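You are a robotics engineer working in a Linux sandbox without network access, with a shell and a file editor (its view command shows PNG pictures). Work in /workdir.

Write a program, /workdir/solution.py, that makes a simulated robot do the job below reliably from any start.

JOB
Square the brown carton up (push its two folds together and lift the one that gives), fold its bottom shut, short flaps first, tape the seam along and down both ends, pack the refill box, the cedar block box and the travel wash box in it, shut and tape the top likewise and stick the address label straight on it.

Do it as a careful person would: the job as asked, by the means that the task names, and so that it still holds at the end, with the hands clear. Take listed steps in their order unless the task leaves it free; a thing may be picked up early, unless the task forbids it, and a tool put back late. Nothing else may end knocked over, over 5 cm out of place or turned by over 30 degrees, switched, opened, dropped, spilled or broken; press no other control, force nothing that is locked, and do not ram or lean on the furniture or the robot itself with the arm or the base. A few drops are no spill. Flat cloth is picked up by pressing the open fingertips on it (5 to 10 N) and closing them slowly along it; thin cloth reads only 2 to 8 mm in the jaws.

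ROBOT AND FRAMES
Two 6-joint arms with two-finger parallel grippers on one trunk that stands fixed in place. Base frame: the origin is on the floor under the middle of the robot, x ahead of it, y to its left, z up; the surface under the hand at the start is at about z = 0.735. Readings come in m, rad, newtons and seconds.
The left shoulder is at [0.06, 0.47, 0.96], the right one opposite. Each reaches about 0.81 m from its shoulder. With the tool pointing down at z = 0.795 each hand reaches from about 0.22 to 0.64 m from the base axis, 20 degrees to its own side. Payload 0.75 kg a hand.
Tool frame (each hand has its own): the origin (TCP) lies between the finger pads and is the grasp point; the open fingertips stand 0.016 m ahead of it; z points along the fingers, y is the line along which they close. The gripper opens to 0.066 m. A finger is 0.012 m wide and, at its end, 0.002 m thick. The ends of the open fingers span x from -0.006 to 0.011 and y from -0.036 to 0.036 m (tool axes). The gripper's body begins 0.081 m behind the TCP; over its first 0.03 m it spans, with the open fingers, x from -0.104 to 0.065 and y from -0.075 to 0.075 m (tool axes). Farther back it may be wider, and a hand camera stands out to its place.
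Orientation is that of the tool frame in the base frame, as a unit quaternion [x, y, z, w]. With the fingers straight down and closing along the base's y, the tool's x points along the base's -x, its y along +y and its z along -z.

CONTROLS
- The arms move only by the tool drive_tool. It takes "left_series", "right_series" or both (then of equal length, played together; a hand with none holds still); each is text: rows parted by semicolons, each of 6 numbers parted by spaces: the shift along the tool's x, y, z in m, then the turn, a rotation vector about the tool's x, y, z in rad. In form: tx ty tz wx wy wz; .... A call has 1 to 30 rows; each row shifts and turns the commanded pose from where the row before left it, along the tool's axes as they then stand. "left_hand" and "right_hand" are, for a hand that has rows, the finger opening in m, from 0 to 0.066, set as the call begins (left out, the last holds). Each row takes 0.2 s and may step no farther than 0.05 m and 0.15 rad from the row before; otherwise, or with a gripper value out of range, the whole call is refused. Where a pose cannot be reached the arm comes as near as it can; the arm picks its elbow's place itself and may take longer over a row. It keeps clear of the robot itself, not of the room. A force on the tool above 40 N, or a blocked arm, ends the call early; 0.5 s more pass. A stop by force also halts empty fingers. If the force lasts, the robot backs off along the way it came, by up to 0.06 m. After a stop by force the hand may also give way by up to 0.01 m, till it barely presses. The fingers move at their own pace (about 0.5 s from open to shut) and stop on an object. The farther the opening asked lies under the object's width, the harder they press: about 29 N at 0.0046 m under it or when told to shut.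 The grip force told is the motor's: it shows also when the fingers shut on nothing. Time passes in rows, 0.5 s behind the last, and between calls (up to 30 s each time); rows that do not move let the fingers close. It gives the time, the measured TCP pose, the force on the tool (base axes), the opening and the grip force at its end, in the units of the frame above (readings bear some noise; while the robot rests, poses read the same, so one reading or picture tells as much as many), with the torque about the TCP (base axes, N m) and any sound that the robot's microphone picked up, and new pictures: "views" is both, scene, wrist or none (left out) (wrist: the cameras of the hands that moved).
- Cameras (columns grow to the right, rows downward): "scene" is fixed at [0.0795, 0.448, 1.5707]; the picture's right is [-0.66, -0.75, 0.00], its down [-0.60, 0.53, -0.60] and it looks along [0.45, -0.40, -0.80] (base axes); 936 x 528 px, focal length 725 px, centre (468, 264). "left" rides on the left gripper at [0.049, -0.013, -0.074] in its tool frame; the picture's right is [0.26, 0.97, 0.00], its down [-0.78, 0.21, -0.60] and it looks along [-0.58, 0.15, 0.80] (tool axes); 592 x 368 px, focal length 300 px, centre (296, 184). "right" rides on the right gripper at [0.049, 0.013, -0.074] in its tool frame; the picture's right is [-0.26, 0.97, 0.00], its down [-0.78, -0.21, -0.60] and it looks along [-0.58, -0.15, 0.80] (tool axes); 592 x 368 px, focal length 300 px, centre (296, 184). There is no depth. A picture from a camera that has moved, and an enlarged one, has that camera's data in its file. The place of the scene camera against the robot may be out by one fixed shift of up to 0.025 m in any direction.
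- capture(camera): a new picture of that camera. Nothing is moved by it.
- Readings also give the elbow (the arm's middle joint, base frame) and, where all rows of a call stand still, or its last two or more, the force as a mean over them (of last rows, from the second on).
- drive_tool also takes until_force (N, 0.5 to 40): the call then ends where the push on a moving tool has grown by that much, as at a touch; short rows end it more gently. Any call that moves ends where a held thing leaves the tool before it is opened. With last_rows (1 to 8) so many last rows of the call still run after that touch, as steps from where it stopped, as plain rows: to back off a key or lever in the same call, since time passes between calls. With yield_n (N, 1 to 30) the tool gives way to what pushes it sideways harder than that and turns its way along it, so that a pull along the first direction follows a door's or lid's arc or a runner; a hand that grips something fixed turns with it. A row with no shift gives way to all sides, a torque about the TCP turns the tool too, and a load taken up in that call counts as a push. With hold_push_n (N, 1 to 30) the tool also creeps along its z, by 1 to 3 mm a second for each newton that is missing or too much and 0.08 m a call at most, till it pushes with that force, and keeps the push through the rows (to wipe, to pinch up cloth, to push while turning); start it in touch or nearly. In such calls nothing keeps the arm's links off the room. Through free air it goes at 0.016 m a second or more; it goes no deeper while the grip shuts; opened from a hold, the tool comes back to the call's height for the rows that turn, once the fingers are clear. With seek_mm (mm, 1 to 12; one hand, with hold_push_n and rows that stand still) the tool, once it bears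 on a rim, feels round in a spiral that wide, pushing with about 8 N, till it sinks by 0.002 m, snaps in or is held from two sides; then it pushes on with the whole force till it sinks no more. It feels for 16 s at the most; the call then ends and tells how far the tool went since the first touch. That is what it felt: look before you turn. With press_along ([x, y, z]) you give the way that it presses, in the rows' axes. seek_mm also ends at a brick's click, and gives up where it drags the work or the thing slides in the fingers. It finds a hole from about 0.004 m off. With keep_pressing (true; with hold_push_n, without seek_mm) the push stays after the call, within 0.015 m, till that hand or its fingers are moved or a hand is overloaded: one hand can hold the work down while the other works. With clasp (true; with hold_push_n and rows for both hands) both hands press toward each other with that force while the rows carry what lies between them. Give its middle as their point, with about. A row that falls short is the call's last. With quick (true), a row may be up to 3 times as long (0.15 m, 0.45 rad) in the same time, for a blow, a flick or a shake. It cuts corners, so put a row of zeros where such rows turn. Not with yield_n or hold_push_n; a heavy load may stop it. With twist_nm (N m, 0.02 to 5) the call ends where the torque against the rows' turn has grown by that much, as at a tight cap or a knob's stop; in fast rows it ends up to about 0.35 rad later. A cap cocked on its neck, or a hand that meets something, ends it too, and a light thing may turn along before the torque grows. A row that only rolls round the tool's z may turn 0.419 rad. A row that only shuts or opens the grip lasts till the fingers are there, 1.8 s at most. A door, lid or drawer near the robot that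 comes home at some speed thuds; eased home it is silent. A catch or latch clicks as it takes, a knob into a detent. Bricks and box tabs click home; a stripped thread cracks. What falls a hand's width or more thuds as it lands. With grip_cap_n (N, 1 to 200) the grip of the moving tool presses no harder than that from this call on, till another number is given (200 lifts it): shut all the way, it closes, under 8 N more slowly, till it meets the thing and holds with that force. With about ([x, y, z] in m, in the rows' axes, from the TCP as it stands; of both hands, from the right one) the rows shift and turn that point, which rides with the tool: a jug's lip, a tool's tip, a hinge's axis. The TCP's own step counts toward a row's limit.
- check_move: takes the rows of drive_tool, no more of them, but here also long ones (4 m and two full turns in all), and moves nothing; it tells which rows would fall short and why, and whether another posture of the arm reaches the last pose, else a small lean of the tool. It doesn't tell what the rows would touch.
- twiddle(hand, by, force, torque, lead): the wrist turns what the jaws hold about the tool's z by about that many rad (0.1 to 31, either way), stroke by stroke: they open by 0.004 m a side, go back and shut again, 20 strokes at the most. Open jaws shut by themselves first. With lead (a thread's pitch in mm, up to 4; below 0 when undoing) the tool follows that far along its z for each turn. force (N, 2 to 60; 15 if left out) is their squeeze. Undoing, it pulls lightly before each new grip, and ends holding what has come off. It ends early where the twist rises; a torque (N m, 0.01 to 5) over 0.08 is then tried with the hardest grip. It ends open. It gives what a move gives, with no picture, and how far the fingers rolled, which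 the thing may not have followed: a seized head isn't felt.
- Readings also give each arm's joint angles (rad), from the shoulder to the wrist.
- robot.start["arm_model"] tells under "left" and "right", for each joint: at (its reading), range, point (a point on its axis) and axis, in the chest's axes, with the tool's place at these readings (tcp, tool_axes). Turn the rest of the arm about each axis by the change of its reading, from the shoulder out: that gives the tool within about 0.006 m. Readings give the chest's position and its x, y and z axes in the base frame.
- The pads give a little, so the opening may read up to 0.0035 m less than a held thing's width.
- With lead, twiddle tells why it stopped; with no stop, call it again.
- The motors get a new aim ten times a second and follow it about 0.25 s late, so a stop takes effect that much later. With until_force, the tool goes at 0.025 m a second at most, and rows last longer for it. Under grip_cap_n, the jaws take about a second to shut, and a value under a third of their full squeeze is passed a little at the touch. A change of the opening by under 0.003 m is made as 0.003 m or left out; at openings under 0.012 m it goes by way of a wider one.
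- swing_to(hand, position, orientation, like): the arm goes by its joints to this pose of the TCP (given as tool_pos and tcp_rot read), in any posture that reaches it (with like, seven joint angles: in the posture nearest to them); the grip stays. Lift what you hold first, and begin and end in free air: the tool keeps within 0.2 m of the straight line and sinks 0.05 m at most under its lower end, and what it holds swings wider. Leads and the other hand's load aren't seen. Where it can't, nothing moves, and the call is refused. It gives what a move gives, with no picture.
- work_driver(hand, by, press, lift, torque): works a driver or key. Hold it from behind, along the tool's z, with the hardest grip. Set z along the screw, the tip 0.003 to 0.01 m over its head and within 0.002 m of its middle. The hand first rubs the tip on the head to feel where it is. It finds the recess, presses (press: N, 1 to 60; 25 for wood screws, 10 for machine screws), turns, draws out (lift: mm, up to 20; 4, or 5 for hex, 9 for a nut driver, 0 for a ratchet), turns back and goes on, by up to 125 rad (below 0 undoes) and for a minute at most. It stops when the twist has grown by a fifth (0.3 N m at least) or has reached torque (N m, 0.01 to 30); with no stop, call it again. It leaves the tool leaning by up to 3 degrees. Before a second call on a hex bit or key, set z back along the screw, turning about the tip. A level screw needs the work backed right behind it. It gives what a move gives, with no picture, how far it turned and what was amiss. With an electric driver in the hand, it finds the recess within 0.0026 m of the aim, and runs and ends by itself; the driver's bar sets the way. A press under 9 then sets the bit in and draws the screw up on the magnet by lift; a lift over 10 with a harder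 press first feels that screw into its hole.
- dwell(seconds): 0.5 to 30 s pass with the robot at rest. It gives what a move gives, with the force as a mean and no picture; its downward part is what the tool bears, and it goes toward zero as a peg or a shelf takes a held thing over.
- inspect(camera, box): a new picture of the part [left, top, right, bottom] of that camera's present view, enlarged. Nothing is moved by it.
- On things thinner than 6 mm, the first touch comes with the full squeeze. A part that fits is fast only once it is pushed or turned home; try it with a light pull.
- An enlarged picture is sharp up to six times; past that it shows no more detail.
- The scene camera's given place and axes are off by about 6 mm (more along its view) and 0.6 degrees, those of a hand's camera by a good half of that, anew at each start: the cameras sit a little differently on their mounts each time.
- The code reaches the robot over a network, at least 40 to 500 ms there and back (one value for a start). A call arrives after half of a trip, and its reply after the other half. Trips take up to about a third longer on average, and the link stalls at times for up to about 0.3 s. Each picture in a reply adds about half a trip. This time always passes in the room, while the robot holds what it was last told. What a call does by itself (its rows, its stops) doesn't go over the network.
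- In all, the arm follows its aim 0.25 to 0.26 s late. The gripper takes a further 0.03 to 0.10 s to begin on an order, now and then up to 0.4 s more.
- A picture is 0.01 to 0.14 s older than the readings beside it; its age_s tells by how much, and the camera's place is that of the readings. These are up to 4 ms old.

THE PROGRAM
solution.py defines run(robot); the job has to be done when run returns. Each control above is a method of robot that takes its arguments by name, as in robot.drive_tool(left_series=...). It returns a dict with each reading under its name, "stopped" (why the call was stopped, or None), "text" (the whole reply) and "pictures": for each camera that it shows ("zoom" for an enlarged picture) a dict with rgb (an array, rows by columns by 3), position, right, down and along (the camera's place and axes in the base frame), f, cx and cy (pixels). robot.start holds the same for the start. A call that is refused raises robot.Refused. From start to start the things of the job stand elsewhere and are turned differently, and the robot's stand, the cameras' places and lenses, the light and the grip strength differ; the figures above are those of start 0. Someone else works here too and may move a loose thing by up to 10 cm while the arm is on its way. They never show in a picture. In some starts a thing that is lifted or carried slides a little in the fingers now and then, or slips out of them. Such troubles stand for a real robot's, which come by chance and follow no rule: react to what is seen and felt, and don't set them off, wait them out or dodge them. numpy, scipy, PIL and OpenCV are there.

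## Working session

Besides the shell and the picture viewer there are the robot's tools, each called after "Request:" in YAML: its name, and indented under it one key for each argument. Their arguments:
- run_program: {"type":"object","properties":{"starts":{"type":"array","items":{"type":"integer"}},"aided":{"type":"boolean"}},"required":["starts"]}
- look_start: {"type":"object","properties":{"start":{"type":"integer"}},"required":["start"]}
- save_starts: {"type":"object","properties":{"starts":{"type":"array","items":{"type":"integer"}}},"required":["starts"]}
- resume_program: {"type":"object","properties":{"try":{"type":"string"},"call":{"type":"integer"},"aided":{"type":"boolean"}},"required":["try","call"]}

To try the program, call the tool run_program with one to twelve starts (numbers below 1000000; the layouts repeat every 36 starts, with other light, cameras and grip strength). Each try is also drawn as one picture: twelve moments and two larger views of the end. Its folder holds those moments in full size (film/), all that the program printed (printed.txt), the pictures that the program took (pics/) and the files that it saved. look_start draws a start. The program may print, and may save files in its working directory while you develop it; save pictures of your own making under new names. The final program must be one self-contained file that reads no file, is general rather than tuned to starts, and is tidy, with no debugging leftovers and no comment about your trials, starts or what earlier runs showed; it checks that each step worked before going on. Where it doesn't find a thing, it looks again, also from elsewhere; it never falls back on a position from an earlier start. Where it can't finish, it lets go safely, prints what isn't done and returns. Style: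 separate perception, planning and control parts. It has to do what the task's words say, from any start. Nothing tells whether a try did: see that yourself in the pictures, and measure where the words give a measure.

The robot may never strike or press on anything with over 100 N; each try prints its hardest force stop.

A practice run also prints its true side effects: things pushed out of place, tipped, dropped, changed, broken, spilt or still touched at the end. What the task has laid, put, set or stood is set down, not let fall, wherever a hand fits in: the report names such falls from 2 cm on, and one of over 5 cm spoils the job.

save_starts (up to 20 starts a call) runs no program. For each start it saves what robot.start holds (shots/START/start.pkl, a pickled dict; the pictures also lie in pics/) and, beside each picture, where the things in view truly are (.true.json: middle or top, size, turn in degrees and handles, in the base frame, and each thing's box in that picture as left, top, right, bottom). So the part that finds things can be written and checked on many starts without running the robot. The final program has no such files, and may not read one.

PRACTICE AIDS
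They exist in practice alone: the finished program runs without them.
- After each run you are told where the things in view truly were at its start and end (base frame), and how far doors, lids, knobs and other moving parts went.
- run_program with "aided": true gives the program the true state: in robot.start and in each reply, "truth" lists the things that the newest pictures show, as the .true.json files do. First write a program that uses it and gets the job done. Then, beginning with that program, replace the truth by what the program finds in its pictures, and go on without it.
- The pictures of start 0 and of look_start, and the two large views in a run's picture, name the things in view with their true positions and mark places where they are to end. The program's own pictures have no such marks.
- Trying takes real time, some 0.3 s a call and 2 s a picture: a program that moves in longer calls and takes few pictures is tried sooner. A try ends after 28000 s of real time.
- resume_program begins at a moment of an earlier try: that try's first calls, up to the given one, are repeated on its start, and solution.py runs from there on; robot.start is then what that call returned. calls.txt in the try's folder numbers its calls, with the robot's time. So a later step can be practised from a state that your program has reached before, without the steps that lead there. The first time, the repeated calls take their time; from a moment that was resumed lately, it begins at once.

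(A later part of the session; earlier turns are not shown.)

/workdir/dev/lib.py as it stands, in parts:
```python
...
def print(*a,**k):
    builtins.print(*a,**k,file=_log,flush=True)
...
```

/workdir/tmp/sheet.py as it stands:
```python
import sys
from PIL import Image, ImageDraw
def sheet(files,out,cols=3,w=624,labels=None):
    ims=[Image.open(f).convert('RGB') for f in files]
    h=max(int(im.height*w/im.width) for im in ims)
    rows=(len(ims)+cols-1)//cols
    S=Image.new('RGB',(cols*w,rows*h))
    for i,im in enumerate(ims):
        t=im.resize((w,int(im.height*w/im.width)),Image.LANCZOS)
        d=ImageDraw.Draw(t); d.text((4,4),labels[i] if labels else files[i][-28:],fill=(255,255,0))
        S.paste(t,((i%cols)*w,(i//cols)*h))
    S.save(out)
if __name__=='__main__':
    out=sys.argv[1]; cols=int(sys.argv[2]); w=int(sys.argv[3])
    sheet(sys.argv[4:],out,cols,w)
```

View /workdir/tmp/s1.png

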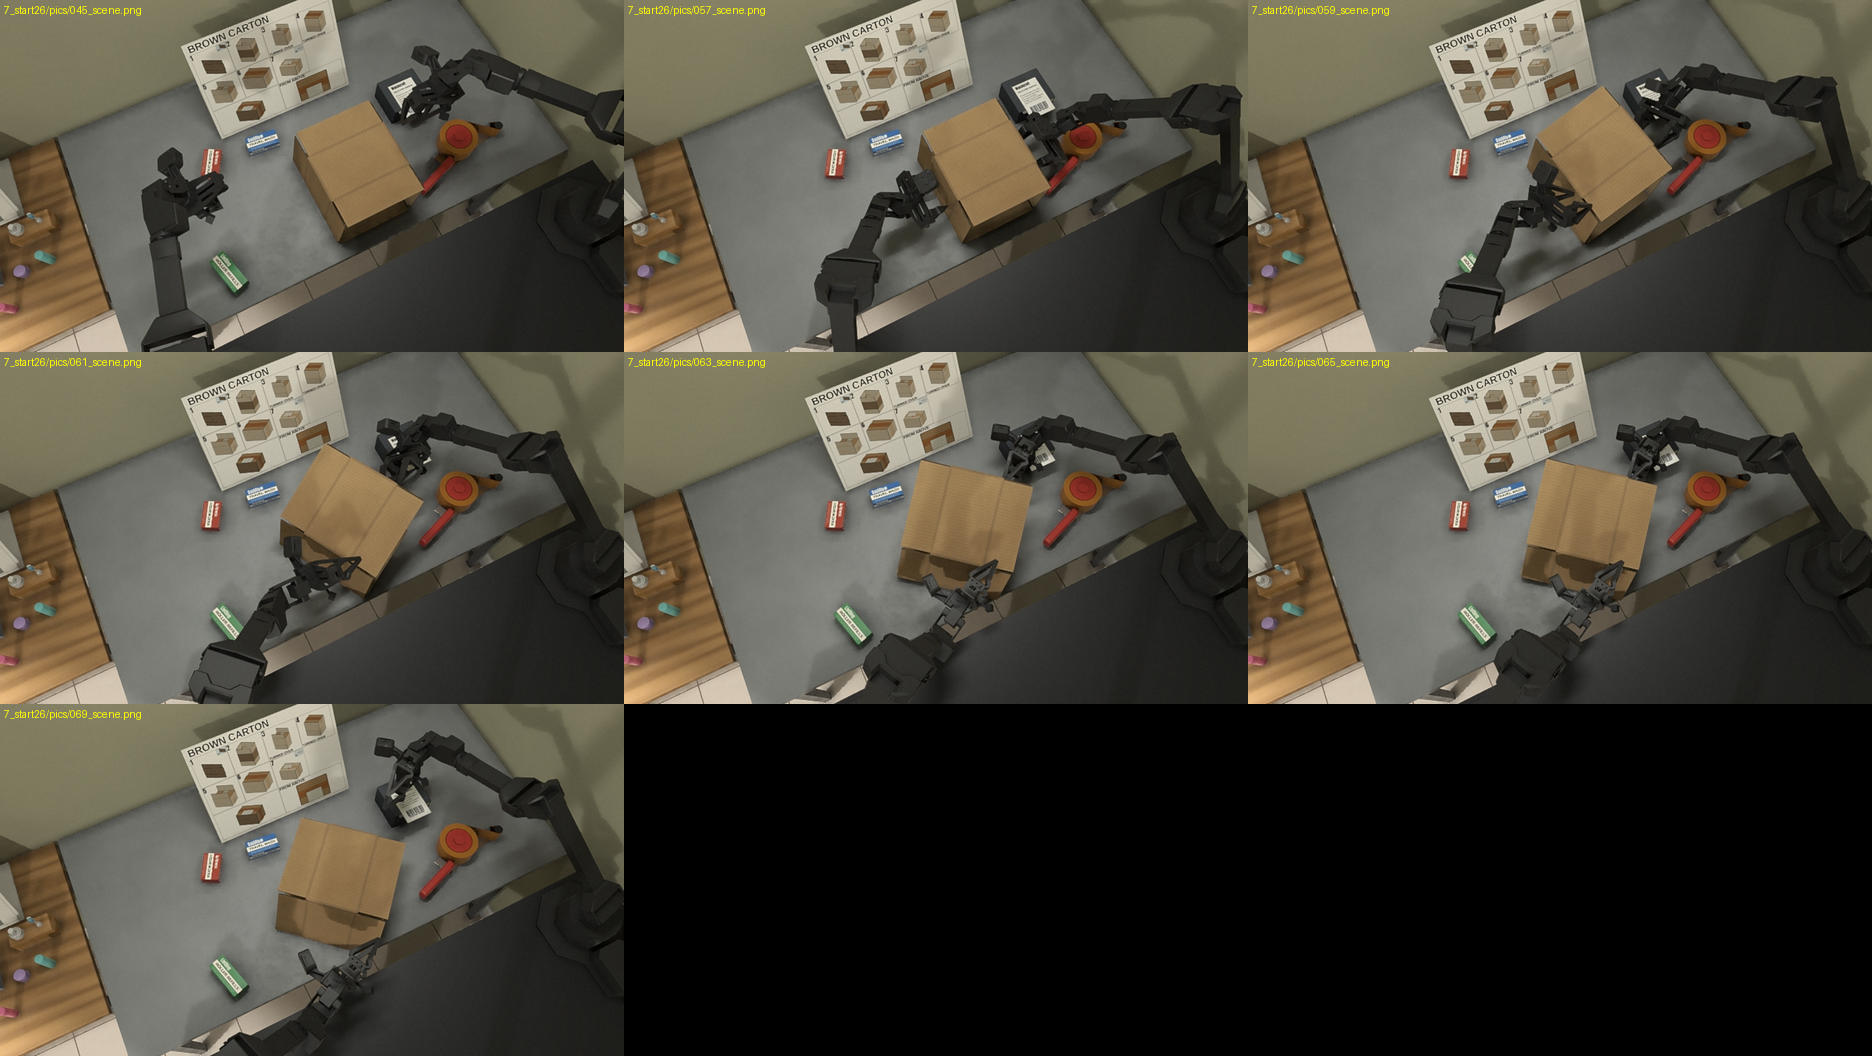

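```bash
cd /workdir && ls && ls runs | tail -5
```

```text
dev
last.sh
pics
runs
shots
solution.py
start0
tmp
023_start26
024_start26
025_start26
026_start26
027_start26
```

```bash
cd /workdir && cat dev/lib.py
```

```text
import numpy as np, json, pickle
from scipy.spatial.transform import Rotation as Rot
np.set_printoptions(precision=4,suppress=True,linewidth=200)
TZ=0.735
A=np.array
def unit(v):
    v=np.asarray(v,float); return v/np.linalg.norm(v)
def Rx(a): c,s=np.cos(a),np.sin(a); return A([[1,0,0],[0,c,-s],[0,s,c]])
def Ry(a): c,s=np.cos(a),np.sin(a); return A([[c,0,s],[0,1,0],[-s,0,c]])
def Rz(a): c,s=np.cos(a),np.sin(a); return A([[c,-s,0],[s,c,0],[0,0,1]])
def rv(v): return Rot.from_rotvec(v).as_matrix()
def logR(R): return Rot.from_matrix(R).as_rotvec()
rad=np.radians; deg=np.degrees
def frame(z,y=None,x=None):
    z=unit(z)
    if y is not None:
        y=np.asarray(y,float); y=unit(y-z*(y@z)); x=np.cross(y,z)
    else:
        x=np.asarray(x,float); x=unit(x-z*(x@z)); y=np.cross(z,x)
    return np.column_stack([x,y,z])
DOWN=np.diag([-1.,1,-1])
SH={'left':A([0.06,0.47,0.96]),'right':A([0.06,-0.47,0.96])}
SG={'left':-1,'right':1}
L1,A1,L2,L3=0.3059,0.1958,0.3,0.1997
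QLO=A([-3.054,-1.815,0.035,-3.054,-1.8326,-3.054]); QHI=A([3.054,1.2217,3.1067,3.054,2.199,3.054])
def fk(h,q):
    s=SG[h]; R0=Rz(s*q[0])
    e=SH[h]+R0@Ry(q[1]+A1)@A([0,0,L1]); R2=R0@Ry(q[1]+q[2]); w=e+R2[:,2]*L2
    R=R2@Rz(s*q[3])@Ry(q[4])@Rz(s*q[5])
    return w+R[:,2]*L3,R,e,w
def ik(h,p,R,flip=False):
    s=SG[h]; d=p-R[:,2]*L3-SH[h]; az=np.arctan2(d[1],d[0]); r=np.hypot(d[0],d[1]); D=np.hypot(r,d[2])
    c=(D*D-L1*L1-L2*L2)/(2*L1*L2)
    if abs(c)>1: return None
    b=np.arccos(c); a=np.arctan2(r,d[2])-np.arctan2(L2*np.sin(b),L1+L2*c)
    q1=a-A1; q2=b+A1
    M=(Rz(az)@Ry(q1+q2)).T@R
    q4=np.arccos(np.clip(M[2,2],-1,1)); q3=np.arctan2(M[1,2],M[0,2]); q5=np.arctan2(M[2,1],-M[2,0])
    if flip:
        q4=-q4; q3=(q3+2*np.pi)%(2*np.pi)-np.pi; q5=(q5+2*np.pi)%(2*np.pi)-np.pi
    return A([s*az,q1,q2,s*q3,q4,s*q5])
def proj(p,X):
    d=np.asarray(X,float)-p['position']; z=d@p['along']
    return np.stack([p['cx']+p['f']*(d@p['right'])/z,p['cy']+p['f']*(d@p['down'])/z],-1)
def ray(p,uv):
    uv=np.asarray(uv,float)
    return p['along']+np.multiply.outer((uv[...,0]-p['cx'])/p['f'],p['right'])+np.multiply.outer((uv[...,1]-p['cy'])/p['f'],p['down'])
def onz(p,uv,z):
    d=ray(p,uv); return p['position']+d*((z-p['position'][2])/d[...,2])[...,None]
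def loadpic(f):
    from PIL import Image
    p={k:(A(v) if isinstance(v,list) else v) for k,v in json.load(open(f[:-4]+'.json')).items()}
    p['rgb']=A(Image.open(f).convert('RGB')); return p
H=('left','right')
KQ=A([78,400,160,80,110,20.])
FRIC=A([4.5,12.5,8,2.8,2.2,4.5])*1e-3
def sag(h,q):
    reach=L1*np.sin(q[1]+A1)+L2*np.sin(q[1]+q[2])
    return A([0,15+52*(reach-0.45),8,0,4,0])*1e-3
def ikn(h,p,R,near):
    best=None
    for fl in (False,True):
        q=ik(h,p,R,fl)
        if q is None: raise ValueError(f'unreachable {h} {p}')
        if best is None or np.abs(q-near)[3:].sum()<np.abs(best-near)[3:].sum(): best=q
    return best
def jac(h,q):
    p,R,_,_=fk(h,q); J=np.zeros((6,6))
    for j in range(6):
        d=q.copy(); d[j]+=1e-5; p2,R2,_,_=fk(h,d); J[:,j]=np.r_[p2-p,logR(R2@R.T)]/1e-5
    return J
class Bot:
    def __init__(s,robot,state=None):
        s.robot=robot; s.r=dict(robot.start); s.truth={}; s.n=0; s.take(robot.start)
        s.scene=(robot.start.get('pictures') or {}).get('scene')
        s.aim={}; s.cmd={}; s.dir={}; s.bias={}; s.qa={}; s.hist={}; s.load={h:np.zeros(3) for h in H}; s.pay={h:(0,np.zeros(3),np.zeros(3)) for h in H}; s.x={}
        if state:
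            f,n=state; st=pickle.load(open(f'/workdir/runs/{f}/hist.pkl','rb')); s.hist={k:v for k,v in st.items() if k<=n}
            s.n=n; s.aim,s.cmd,s.dir,s.bias,s.qa,s.truth,r,s.scene,s.load=st[n][:9]; s.r=dict(r,**s.r)
            if len(st[n])>9: s.pay,s.x=st[n][9:]
            return
        for h in H:
            p,_=s.pose(h); q=s.qm(h,s.q(h)); s.cmd[h]=(fk(h,q-sag(h,q)*0.8)[0],DOWN); s.aim[h]=s.pose(h); s.qa[h]=q
            s.dir[h]=np.zeros(6); s.bias[h]=np.zeros(6)
    def save(s):
        import copy
        sc=s.scene and {k:v for k,v in s.scene.items() if k!='rgb'}
        s.hist[s.n]=copy.deepcopy((s.aim,s.cmd,s.dir,s.bias,s.qa,s.truth,{k:v for k,v in s.r.items() if k not in('pictures','text','truth','arm_model')},sc,s.load,s.pay,s.x))
        pickle.dump(s.hist,open('hist.pkl','wb'))
    def take(s,r):
        s.r.update(r)
        for t in r.get('truth') or []: s.truth[t['name'].replace('brown carton','c')]=dict(t,at=s.n)
        return r
    def call(s,name,**k):
        s.n+=1
        r=s.take(getattr(s.robot,name)(**k)); s.save()
        for l in r['text'].split('\n'):
            if 'sound' in l or 'heard' in l or 'reach' in l: print('   !!',s.n,l)
        return r
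    def pose(s,h): return A(s.r[h+'_tool_pos']),Rot.from_quat(s.r[h+'_tcp_rot']).as_matrix()
    def q(s,h): return np.delete(A(s.r[h+'_joint angles']),2)
    def qm(s,h,near=None): return ikn(h,*s.pose(h),s.q(h))
    def force(s,h): return A(s.r[h+'_wrist_force'])
    def rep(s,h,tag=''):
        p,R=s.pose(h); cp,cR=s.aim[h]
        print(f"#{s.n} {tag} {h[0]} p{np.round(p,3)} e{np.round((p-cp)*1000).astype(int)} er{np.round(deg(logR(R@cR.T)),1)} F{np.round(s.force(h)).astype(int)} T{A(s.r[h+'_ft_torque'])} w{s.r[h+'_grip_width']} g{s.r[h+'_grasp_force']:.0f} {'STOP' if s.r['stopped'] else ''}")
    def comp(s,h,q,d,F=None):
        F=s.load[h] if F is None else F
        R=fk(h,q)[1]; wt,com,pt=s.pay[h]
        W=np.r_[F+wt*Z,np.cross(R@pt,F)+np.cross(R@com,wt*Z)]
        return fk(h,q+FRIC*d-sag(h,q)+s.bias[h]+(jac(h,q).T@W/KQ if W.any() else 0))[:2]
    def swing(s,h,p,R,flip=False):
        q=ik(h,A(p,float),R,flip); d=np.sign(q-s.q(h)); cp,cR=s.comp(h,q,d)
        r=s.call('swing_to',hand=h,position=[float(x) for x in cp],orientation=Rot.from_matrix(cR).as_quat().tolist(),like=[float(x) for x in np.insert(q,2,0)])
        s.cmd[h]=(cp,cR); s.aim[h]=(A(p,float),R); s.qa[h]=q; s.dir[h]=d; s.save(); return r
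    def go(s,left=None,right=None,v=0.03,w=0.12,lg=None,rg=None,views='none',hold=0,lF=None,rF=None,**k):
        """left/right: lists of (p,R) waypoints, equal length"""
        way={h:([x] if isinstance(x,tuple) else x) for h,x in (('left',left),('right',right)) if x is not None}
        cur={h:s.aim[h] for h in way}; seq={h:[] for h in way}
        for i in range(len(next(iter(way.values())))):
            n=1
            for h in way:
                p,R=way[h][i]; n=max(n,np.linalg.norm(p-cur[h][0])/v,np.linalg.norm(logR(cur[h][1].T@R))/w)
            n=int(np.ceil(n-1e-6))
            for h in way:
                p,R=way[h][i]; p0,R0=cur[h]; om=logR(R0.T@R)
                seq[h]+=[(p0+(p-p0)*j/n,R0@rv(om*j/n)) for j in range(1,n+1)]
                cur[h]=(A(p,float),R)
        plan={}
        for h in way:
            seq[h]+=[seq[h][-1]]*hold
            q0,d=s.qa[h],s.dir[h]; plan[h]=[]
            F0=s.load[h]; F1={'left':lF,'right':rF}[h]; F1=F0 if F1 is None else A(F1,float); s.load[h]=F1
            for i,(p,R) in enumerate(seq[h]):
                q=ikn(h,p,R,q0)
                if (q<QLO).any() or (q>QHI).any(): raise ValueError(f'limit {h} {p} {q}')
                d=np.clip(d+np.clip((q-q0)/0.002,-1,1),-1,1); q0=q
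                plan[h].append(((p,R),q,d,s.comp(h,q,d,F0+(F1-F0)*(i+1)/len(seq[h]))))
        N=len(next(iter(seq.values())))
        for a in range(0,N,30):
            kw=dict(k); old={}
            for h in way:
                p0,R0=s.cmd[h]; rows=[]; old[h]=[(s.aim[h],s.qa[h],s.dir[h],s.cmd[h])]+plan[h][a:a+30]
                for _,_,_,(p,R) in plan[h][a:a+30]:
                    if np.linalg.norm(p-p0)>0.049 or np.linalg.norm(logR(R0.T@R))>0.149: print('LONG ROW',np.linalg.norm(p-p0),np.linalg.norm(logR(R0.T@R)))
                    rows.append(' '.join('%.6f'%x for x in np.r_[R0.T@(p-p0),logR(R0.T@R)])); p0,R0=p,R
                kw[h+'_series']='; '.join(rows); s.aim[h],s.qa[h],s.dir[h],s.cmd[h]=old[h][-1]
            if lg is not None: kw['left_hand']=lg
            if rg is not None: kw['right_hand']=rg
            r=s.call('drive_tool',views=views if a+30>=N else 'none',**kw)
            if r['stopped']:
                import re
                if 'as was asked' not in r['stopped']: print('STOP',r['stopped'])
                m=re.search(r'row (\d+)',r['stopped']); i=int(m.group(1)) if m else len(old[h])-1
                for h in way:
                    (pa,Ra),(pb,Rb)=old[h][i-1][3],old[h][i][3]; pm=s.pose(h)[0]; L=np.linalg.norm(pb-pa)
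                    s.cmd[h]=(pa+(pb-pa)*((pm-pa)@(pb-pa))/L**2 if L>1e-5 else pb,Rb)
                    if 'now the measured' in r['text']: s.cmd[h]=s.pose(h)
                    s.aim[h]=(pm,old[h][i][0][1]); s.qa[h]=ikn(h,*s.aim[h],s.q(h)); s.dir[h]=np.zeros(6); s.load[h]=np.zeros(3)
                s.save()
                break
        return r
    def settle(s,h,n=2,tol=0.0015):
        for i in range(n):
            if np.linalg.norm(s.pose(h)[0]-s.aim[h][0])<tol: break
            e=s.qa[h]-s.qm(h); big=np.abs(e)>0.002; same=np.sign(e)*s.dir[h]>0.5
            s.bias[h]=s.bias[h]+np.where(big,e*np.where(same,0.9,0.6),0)
            s.dir[h]=np.where(big,np.sign(e),s.dir[h])
            s.mv(h,s.aim[h])
    def mv(s,h,way,g=None,F=None,**k):
        return s.go(**{h:way,h[0]+'g':g,h[0]+'F':F},**k)
    def by(s,h,d,**k):
        return s.mv(h,(s.aim[h][0]+d,s.aim[h][1]),**k)
    def zoom(s,X,radius,cam='scene'):
        p=s.scene
        c=proj(p,X); m=radius*p['f']/((A(X)-p['position'])@p['along'])
        b=[max(0,c[0]-m*1.3),max(0,c[1]-m*.75),min(935,c[0]+m*1.3),min(527,c[1]+m*.75)]
        return s.call('inspect',camera=cam,box=[int(x) for x in b])
import builtins
_log=open('log.txt','w') if 'runs' in __import__('os').getcwd() else None
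def print(*a,**k):
    builtins.print(*a,**k,file=_log,flush=True)
def cstate(b,tag=''):
    now=b.n; o=[]
    for n,t in b.truth.items():
        if t['at']!=now: continue
        if n=='c': o.append(f"C{t['centre']} y{t['yaw']} t{t['tilt']}")
        elif n.startswith('c ') and 'now' in t and abs(t['now'])>0.3: o.append(''.join(w[0] for w in n.split()[1:])+f"={t['now']:.1f}")
    print(f'  #{b.n}',tag,' '.join(sorted(o)))
def snap(b,tag=''):
    r=b.call('capture',camera='scene'); b.scene=r['pictures']['scene']; cstate(b,tag); return r
Z=A([0,0,1.]); X=A([1.,0,0]); Y=A([0,1.,0])
if _log is None: print=builtins.print

def tool(inw,th): return frame(inw*np.sin(rad(th))-Z*np.cos(rad(th)),x=-inw*np.cos(rad(th))-Z*np.sin(rad(th)))
def at(tip,R): return (tip-R[:,2]*0.016,R)
def gstate(b,tag='',h='right'):
    g=b.truth['red tape gun']
    if g['at']!=b.n: print('  gun not seen'); return
    p,R=b.pose(h)
    print(f"  #{b.n} {tag} gun c{g['centre']} y{g['yaw']} t{g['tilt']} | tool: c{np.round(R.T@(A(g['centre'])-p),3)} h{np.round(R.T@(A(g['handles'][0])-p),3)}")

ROLLER=A([0.1415,-0.051,0]); BLADE=A([0.130,-0.0265,0])
def gun_in_tool(b,h='right'):
    g=b.truth['red tape gun']; p,R=b.pose(h); c=R.T@(A(g['centre'])-p); hd=R.T@(A(g['handles'][0])-p)
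    gy=A([0,-1.,0]); gx=c-hd; gx[1]=0; gx=unit(gx)
    Rg=np.column_stack([gx,gy,np.cross(gx,gy)]); c[1]=-0.017
    b.x['gun']=(c,Rg); b.pay[h]=(5.0,c+Rg@A([0.01,0,0]),c+Rg@ROLLER); b.save()
    print('  gun in tool',c,'theta',deg(np.arctan2(gx[2],gx[0])))
def gpose(b,roller,u,gam):
    c,Rg=b.x['gun']; g=rad(gam); gx=-Z*np.cos(g)+u*np.sin(g); gy=-u*np.cos(g)-Z*np.sin(g)
    R=np.column_stack([gx,gy,np.cross(gx,gy)])@Rg.T
    return (roller-R@(c+Rg@ROLLER),R)
def rollerpos(b,h='right'):
    c,Rg=b.x['gun']; p,R=b.pose(h); return p+R@(c+Rg@ROLLER)
def pickgun(b):
    g=b.truth['red tape gun']; c=A(g['centre']); ex=Rz(rad(g['yaw']))@X; ey=np.cross(Z,ex); th=35
    z=-Z*np.cos(rad(th))+ex*np.sin(rad(th)); R=frame(z,x=ex); p=c-0.058*ex-0.017*ey+0.008*z
    b.swing('right',p+0.09*Z,R); b.settle('right'); b.mv('right',(p,R),g=0.055,v=0.02); b.settle('right')
    b.mv('right',(p,R),g=0.0,hold=5); b.x['pick']=(p,R)
    b.pay['right']=(5.0,R.T@(c+0.01*ex-p),np.zeros(3))
    b.mv('right',(p+0.2*Z,R),v=0.02,hold=5,views='scene'); b.rep('right'); gstate(b); gun_in_tool(b)
def look(b,h,X,radius):
    cam={'left':(A([0.049,-0.013,-0.074]),A([0.26,0.97,0]),A([-0.78,0.21,-0.60]),A([-0.58,0.15,0.80])),'right':(A([0.049,0.013,-0.074]),A([-0.26,0.97,0]),A([-0.78,-0.21,-0.60]),A([-0.58,-0.15,0.80]))}[h]
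    p,R=b.pose(h); P=dict(position=p+R@cam[0],right=R@cam[1],down=R@cam[2],along=R@cam[3],f=300,cx=296,cy=184)
    c=proj(P,X); m=radius*300/((A(X)-P['position'])@P['along'])
    return b.call('inspect',camera=h,box=[int(x) for x in (max(0,c[0]-m*1.25),max(0,c[1]-m*.78),min(591,c[0]+m*1.25),min(367,c[1]+m*.78))])
def chis(inw,th,xdir):
    """closed fingers as chisel pointing down and towards inw; tool x near xdir"""
    s=np.cross(Z,inw); return frame(inw*np.sin(rad(th))-Z*np.cos(rad(th)),x=s*np.sign(s@xdir))
def tip(b,h):
    p,R=b.pose(h); return p+0.016*R[:,2]
```

```bash
cd /workdir && cat dev/steps.py && cat solution.py && cat last.sh && cat dev/dry.py
```

```text
from lib import *
def square(b,amax=142):
    c=b.truth['c']; C=A(c['centre']); C[2]=TZ; ex=Rz(rad(c['yaw']))@X
    Rr=chis(-ex,25,-X); o=ex*np.cos(rad(25))-Z*np.sin(rad(25))
    L=lambda x,z,th=25: at(C+x*ex+z*Z,chis(ex,th,-X)); R=lambda x,z: at(C+x*ex+z*Z-0.033*o,Rr)
    b.swing('left',*L(-0.128,0.06)); b.swing('right',*R(0.274,0.06))
    b.go(L(-0.128,0.015),R(0.274,0.015),lg=0,rg=0.066); b.settle('left'); b.settle('right')
    b.go(L(-0.128,-0.002),R(0.274,-0.001),v=0.005)
    rt=lambda: tip(b,'right')+0.033*o
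    zl=tip(b,'left')[2]-TZ; zr=rt()[2]-TZ; print('touch',zl,zr,b.force('left')[2],b.force('right')[2])
    b.go(L(-0.126,zl+0.0025),R(0.272,zr+0.008),v=0.005); b.settle('left',tol=0.0007); b.settle('right',tol=0.0007)
    b.go(L(-0.112,zl+0.0025),R(0.260,zr+0.008),v=0.005)
    b.go(b.aim['left'],b.aim['right'],lF=10*ex,rF=-10*ex,hold=3)
    gap=lambda: (rt()-tip(b,'left'))@ex
    print('z',tip(b,'left')[2]-TZ-zl,rt()[2]-TZ-zr,gap())
    b.go(b.aim['left'],R(0.257,zr+0.048),v=0.005)
    for F in (14,18,22,25):
        d=unit(ex+0.11*Z)
        b.go(b.aim['left'],b.aim['right'],lF=F*d,rF=-F*d,hold=6); snap(b,f"F{F} {b.force('left')@ex:.0f} {b.force('right')@ex:.0f} gap {gap():.4f}")
        if b.truth['c left wall']['now']>8: break
    else: return False
    rtip=lambda a,hx: (hx+0.15*np.cos(rad(a)),zr+0.003+0.15*np.sin(rad(a)))
    def step(al,F,P=0):
        ls,rs=[],[]
        for a in al:
            hx=0.26-0.15*max(np.cos(rad(a)),0)
            ls.append(L(hx-0.222,zl+0.0025,max(25,a-48))); rs.append(R(*rtip(a,hx)))
        d=unit((0.22+0.15*np.cos(rad(a)))*ex+0.15*np.sin(rad(a))*Z)
        b.go(ls,rs,lF=F*d,rF=-F*d-P*Z,v=0.012); b.rep('left',a); b.rep('right'); snap(b)
    step([20,25,30],11); step(range(35,61,5),9); step(range(65,86,5),6); step([90,96],5,7)
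    b.mv('left',[L(-0.01,0.02,48),L(-0.09,0.1,40),L(-0.2,0.25,25)],F=0*Z); snap(b)
    for al,F in ((range(100,121,5),-3*ex-8*Z),(list(range(125,amax,5))+[amax],-1*ex-5*Z)):
        b.mv('right',[R(*rtip(a,0.26)) for a in al],F=F,v=0.01); b.rep('right',al[-1]); snap(b)
    b.mv('right',[R(*(A(rtip(a,0.26))+[0.0,0.005])) for a in range(amax,84,-5)],F=0*Z,v=0.01)
    b.by('right',0.08*Z+0.05*ex); snap(b)
    return True
def cpose(b):
    """centre, axes (ex, front normal, top) of the squared carton from truth (lying)"""
    c=b.truth['c']; ex=Rz(rad(c['yaw']))@X; a=rad(b.truth['c left wall']['now'])
    return A(c['centre'])+0.0765*(np.sin(a)*Z+np.cos(a)*ex),np.column_stack([ex,-Z,np.cross(ex,-Z)])
def clasp_pose(C,Rc,h,beta,gap=0,off=-0.01):
    sg=-1 if h=='left' else 1; out=sg*Rc[:,0]; m=-Rc[:,1]; be=rad(beta)
    z=-out*np.cos(be)-m*np.sin(be); R=frame(z,x=-m)
    corner=-0.006 if beta>0 else 0.011
    return at(C+out*(0.113+gap)+off*Rc[:,2]-R[:,0]*corner*min(1,abs(beta)/10),R)
def standup(b,spot,yaw):
    C,R0=cpose(b); ex=R0[:,0]
    for h in H:
        p,R=clasp_pose(C,R0,h,40,0.03); b.swing(h,p+0.1*Z,R,h=='left')
    b.go(clasp_pose(C,R0,'left',40,0.02),clasp_pose(C,R0,'right',40,0.02),lg=0.066,rg=0.066,v=0.02)
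    for h in H: b.bias[h]*=0.5; b.settle(h)
    b.go(clasp_pose(C,R0,'left',40),clasp_pose(C,R0,'right',40),v=0.01)
    F=7
    b.go(b.aim['left'],b.aim['right'],lF=F*ex,rF=-F*ex,hold=3); b.rep('left'); b.rep('right'); snap(b)
    dy=rad(yaw)-np.arctan2(ex[0],-ex[1]); ts=np.linspace(0,1,13)
    for part in (ts[:5],ts[5:9],ts[9:]):
        ls,rs=[],[]
        for t in part:
            ph=np.pi/2*t; Rc=Rz(dy*t)@R0@Rx(-ph); P=C+(A([*spot,0])-C)*t; P[2]=TZ+0.1405*np.sin(ph)+0.078*np.cos(ph)+0.02
            ls.append(clasp_pose(P,Rc,'left',40-10*t)); rs.append(clasp_pose(P,Rc,'right',40-65*t))
        b.go(ls,rs,lF=F*Rc[:,0],rF=-F*Rc[:,0],v=0.02,w=0.1); b.rep('left'); b.rep('right'); snap(b)
    P[2]=TZ+0.1405
    b.go(clasp_pose(P,Rc,'left',30),clasp_pose(P,Rc,'right',-25),v=0.005); snap(b)
    b.go(b.aim['left'],b.aim['right'],lF=0*Z,rF=0*Z,hold=3)
    b.go(clasp_pose(P,Rc,'left',30,0.03),clasp_pose(P,Rc,'right',-25,0.03),v=0.01)
    b.go(clasp_pose(P+0.1*Z,Rc,'left',30,0.06),clasp_pose(P+0.1*Z,Rc,'right',-25,0.06)); snap(b)
    b.x['carton']=(P,Rc); b.save()
import sys; sys.path.insert(0,'/workdir/dev')
from lib import *
from steps import *
def run(robot):
    b=Bot(robot,('026_start26',36))
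    standup(b,(0.37,-0.05),55)
    for n,t in b.truth.items():
        if n[0]=='c' and t['at']==b.n: print(n,t.get('centre'),t.get('pivot'),t.get('axis'))
#!/bin/bash
# prints log of the newest run, builds tmp/s1.png from its scene pictures
d=$(ls -d runs/* | tail -1); echo $d; cut -c1-${W:-190} $d/log.txt
f=$(ls $d/pics/*_${CAM:-scene}.png | grep -v 000_)
[ -n "$f" ] && python3 tmp/sheet.py tmp/s1.png ${1:-3} ${2:-624} $f
"""dry run of solution.py: python3 dev/dry.py START | RUN CALL"""
import sys,os,pickle,runpy; sys.path.insert(0,'/workdir/dev')
from lib import *
import lib
class Dry:
    class Refused(Exception): pass
    def __init__(s,a):
        if len(a)==1:
            s.start=pickle.load(open(f'/workdir/shots/{a[0]}/start.pkl','rb'))
            s.truth=[dict(v,name=k) for k,v in pickle.load(open('/workdir/tmp/truth0.pkl','rb'))[int(a[0])].items()]
            s.cmd={h:(A(s.start[h+'_tool_pos']),DOWN) for h in H}
        else:
            st=pickle.load(open(f'/workdir/runs/{a[0]}/hist.pkl','rb'))[int(a[1])]
            s.start=dict(st[6],pictures={'scene':st[7]},text=''); s.truth=[dict(v) for v in st[5].values()]; s.cmd=dict(st[1])
        s.start['truth']=s.truth; s.r=dict(s.start); s.t=0
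    def out(s):
        for h in H:
            p,R=s.cmd[h]; q0=np.delete(A(s.r[h+'_joint angles']),2)
            try: q=ikn(h,p,R,q0)
            except ValueError: q=q0
            s.r[h+'_tool_pos']=list(p); s.r[h+'_tcp_rot']=list(Rot.from_matrix(R).as_quat()); s.r[h+'_joint angles']=list(np.insert(q,2,0))
        s.r.update(stopped=None,text='',truth=s.truth); return dict(s.r)
    def drive_tool(s,**k):
        for h in H:
            if h+'_series' in k:
                p,R=s.cmd[h]
                for row in k[h+'_series'].split(';'):
                    v=A(row.split(),float); p=p+R@v[:3]; R=R@rv(v[3:])
                    assert np.linalg.norm(v[:3])<=0.05 and np.linalg.norm(v[3:])<=0.15,('long row',h,v)
                s.cmd[h]=(p,R)
        return s.out()
    def swing_to(s,hand,position,orientation,like):
        s.cmd[hand]=(A(position),Rot.from_quat(orientation).as_matrix()); s.r[hand+'_joint angles']=like; return s.out()
    def capture(s,**k): return s.out()
    inspect=dwell=capture
os.chdir('/workdir/tmp')
lib.print=lambda *a,**k: None
lib.Bot.settle=lambda *a,**k: None
if os.environ.get('G'):
    def git(b,h='right'):
        t=rad(47.6); gx=A([np.cos(t),0,np.sin(t)]); gy=A([0,-1.,0]); Rg=np.column_stack([gx,gy,np.cross(gx,gy)]); c=A([0.0436,-0.017,0.0351])
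        b.x['gun']=(c,Rg); b.pay[h]=(5.0,c+Rg@A([0.01,0,0]),c+Rg@ROLLER)
    lib.gun_in_tool=git
runpy.run_path('/workdir/solution.py')['run'](Dry(sys.argv[1:])); sys.stdout.write('dry ok\n')
```

View /workdir/start0/pics/000_scene.png

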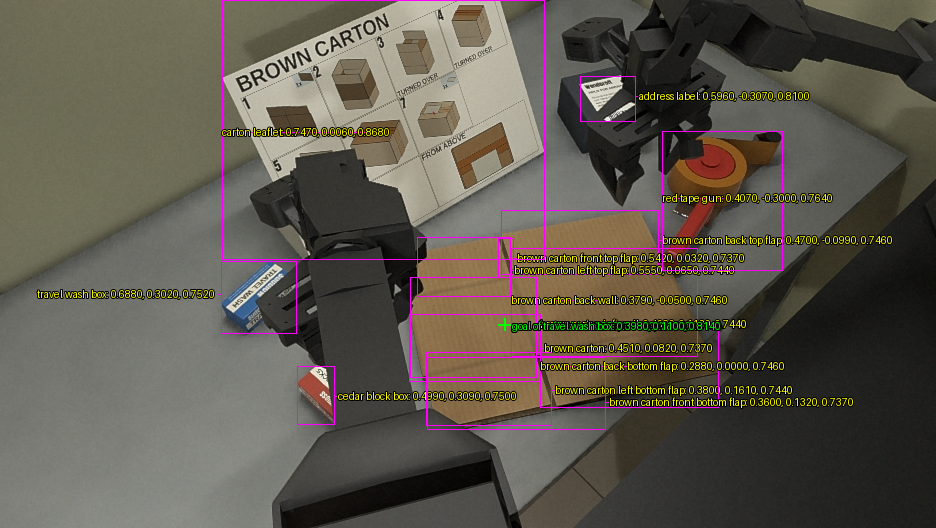

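```bash
cd /workdir && ls tmp pics runs/027_start26 runs/027_start26/film | head -120; cat shots/26/pics/000_scene.true.json | python3 -c "
import json,sys
d=json.load(sys.stdin)
for t in (d if isinstance(d,list) else d.get('things',d)): print(t)
" | cut -c1-330
```

```text
pics:

runs/027_start26:
calls.txt
film
film.png
hist.pkl
log.txt
pics
printed.txt
solution.py

runs/027_start26/film:
00_0s.png
01_11s.png
02_17s.png
03_30s.png
04_41s.png
05_47s.png
06_55s.png
07_60s.png
08_66s.png
09_71s.png
10_72s.png
11_77s.png

tmp:
camerr.py
hist.pkl
idan.py
idan2.py
idan3.py
reach.py
rect.py
s1.png
sheet.py
tab.py
truth0.pkl
{'name': 'brown carton', 'centre': [0.435, 0.12, 0.737], 'size': [0.22, 0.131, 0.004], 'yaw': -90.0, 'tilt': 0, 'foot_top_z': [0.735, 0.738]}
{'name': 'refill box', 'centre': [0.344, 0.383, 0.755], 'size': [0.105, 0.046, 0.04], 'yaw': -164.0, 'tilt': 0, 'foot_top_z': [0.735, 0.775], 'box': [314, 376, 375, 442]}
{'name': 'brown carton inside', 'top': [0.375, 0.12, 0.813], 'size': [0.208, 0.138], 'yaw': -90.0}
{'name': 'cedar block box', 'centre': [0.652, 0.31, 0.75], 'size': [0.08, 0.05, 0.03], 'yaw': 152.0, 'tilt': 0, 'foot_top_z': [0.735, 0.765], 'box': [301, 224, 335, 269]}
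{'name': 'travel wash box', 'centre': [0.649, 0.154, 0.752], 'size': [0.09, 0.044, 0.035], 'yaw': -96.0, 'tilt': 0, 'foot_top_z': [0.735, 0.77], 'box': [367, 193, 420, 235]}
{'name': 'address label', 'centre': [0.565, -0.275, 0.81], 'size': [0.076, 0.114, 0.0], 'yaw': -90.0, 'tilt': 0, 'foot_top_z': [0.809, 0.811], 'box': [582, 116, 647, 178]}
{'name': 'brown carton back bottom flap', 'centre': [0.331, -0.03, 0.746], 'handles': [[0.301, -0.066, 0.746]], 'moves': 'turns', 'axis': [0.0, -1.0, 0.0], 'pivot': [0.369, -0.03, 0.746], 'now': 0.0, 'shut_open': [90.0, 0.0], 'box': [495, 279, 617, 360]}
{'name': 'brown carton back wall', 'centre': [0.435, -0.03, 0.746], 'moves': 'turns', 'axis': [-1.0, 0.0, 0.0], 'pivot': [0.435, -0.14, 0.744], 'now': 178.0, 'shut_open': [90.0, 0.0], 'box': [461, 216, 594, 325]}
{'name': 'brown carton front bottom flap', 'centre': [0.331, 0.12, 0.737], 'handles': [[0.301, 0.156, 0.737]], 'moves': 'turns', 'axis': [0.0, 1.0, 0.0], 'pivot': [0.369, 0.12, 0.737], 'now': 0.0, 'shut_open': [90.0, 0.0], 'box': [426, 324, 545, 398]}
{'name': 'brown carton left bottom flap', 'centre': [0.335, 0.155, 0.743], 'handles': [[0.305, 0.131, 0.744]], 'moves': 'turns', 'axis': [0.0, -1.0, 0.03], 'pivot': [0.373, 0.155, 0.743], 'now': 0.0, 'shut_open': [90.0, 0.0], 'box': [419, 323, 510, 395]}
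{'name': 'brown carton back top flap', 'centre': [0.539, -0.03, 0.746], 'handles': [[0.569, -0.03, 0.746]], 'moves': 'turns', 'axis': [0.0, 1.0, 0.0], 'pivot': [0.501, -0.03, 0.746], 'now': 0.0, 'shut_open': [90.0, 0.0], 'box': [446, 186, 563, 263]}
{'name': 'brown carton left wall', 'centre': [0.435, 0.155, 0.743], 'moves': 'turns', 'axis': [-1.0, 0.0, 0.0], 'pivot': [0.435, 0.08, 0.744], 'now': 2.0, 'shut_open': [90.0, 0.0], 'box': [390, 265, 492, 359]}
{'name': 'red tape gun', 'centre': [0.383, -0.316, 0.764], 'size': [0.307, 0.125, 0.058], 'yaw': -70.0, 'tilt': 0, 'foot_top_z': [0.735, 0.793], 'handles': [[0.335, -0.234, 0.764]], 'box': [654, 179, 755, 235]}
{'name': 'brown carton left top flap', 'centre': [0.535, 0.155, 0.743], 'handles': [[0.565, 0.155, 0.743]], 'moves': 'turns', 'axis': [0.0, 1.0, -0.03], 'pivot': [0.497, 0.155, 0.743], 'now': 0.0, 'shut_open': [90.0, 0.0], 'box': [376, 233, 461, 299]}
{'name': 'brown carton front top flap', 'centre': [0.539, 0.12, 0.737], 'handles': [[0.569, 0.12, 0.737]], 'moves': 'turns', 'axis': [0.0, -1.0, 0.0], 'pivot': [0.501, 0.12, 0.737], 'now': 0.0, 'shut_open': [90.0, 0.0], 'box': [375, 231, 463, 295]}
{'name': 'label feeder', 'centre': [0.591, -0.275, 0.772], 'size': [0.12, 0.118, 0.075], 'yaw': -90.0, 'tilt': 0, 'foot_top_z': [0.735, 0.81], 'box': [562, 102, 647, 186]}
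```

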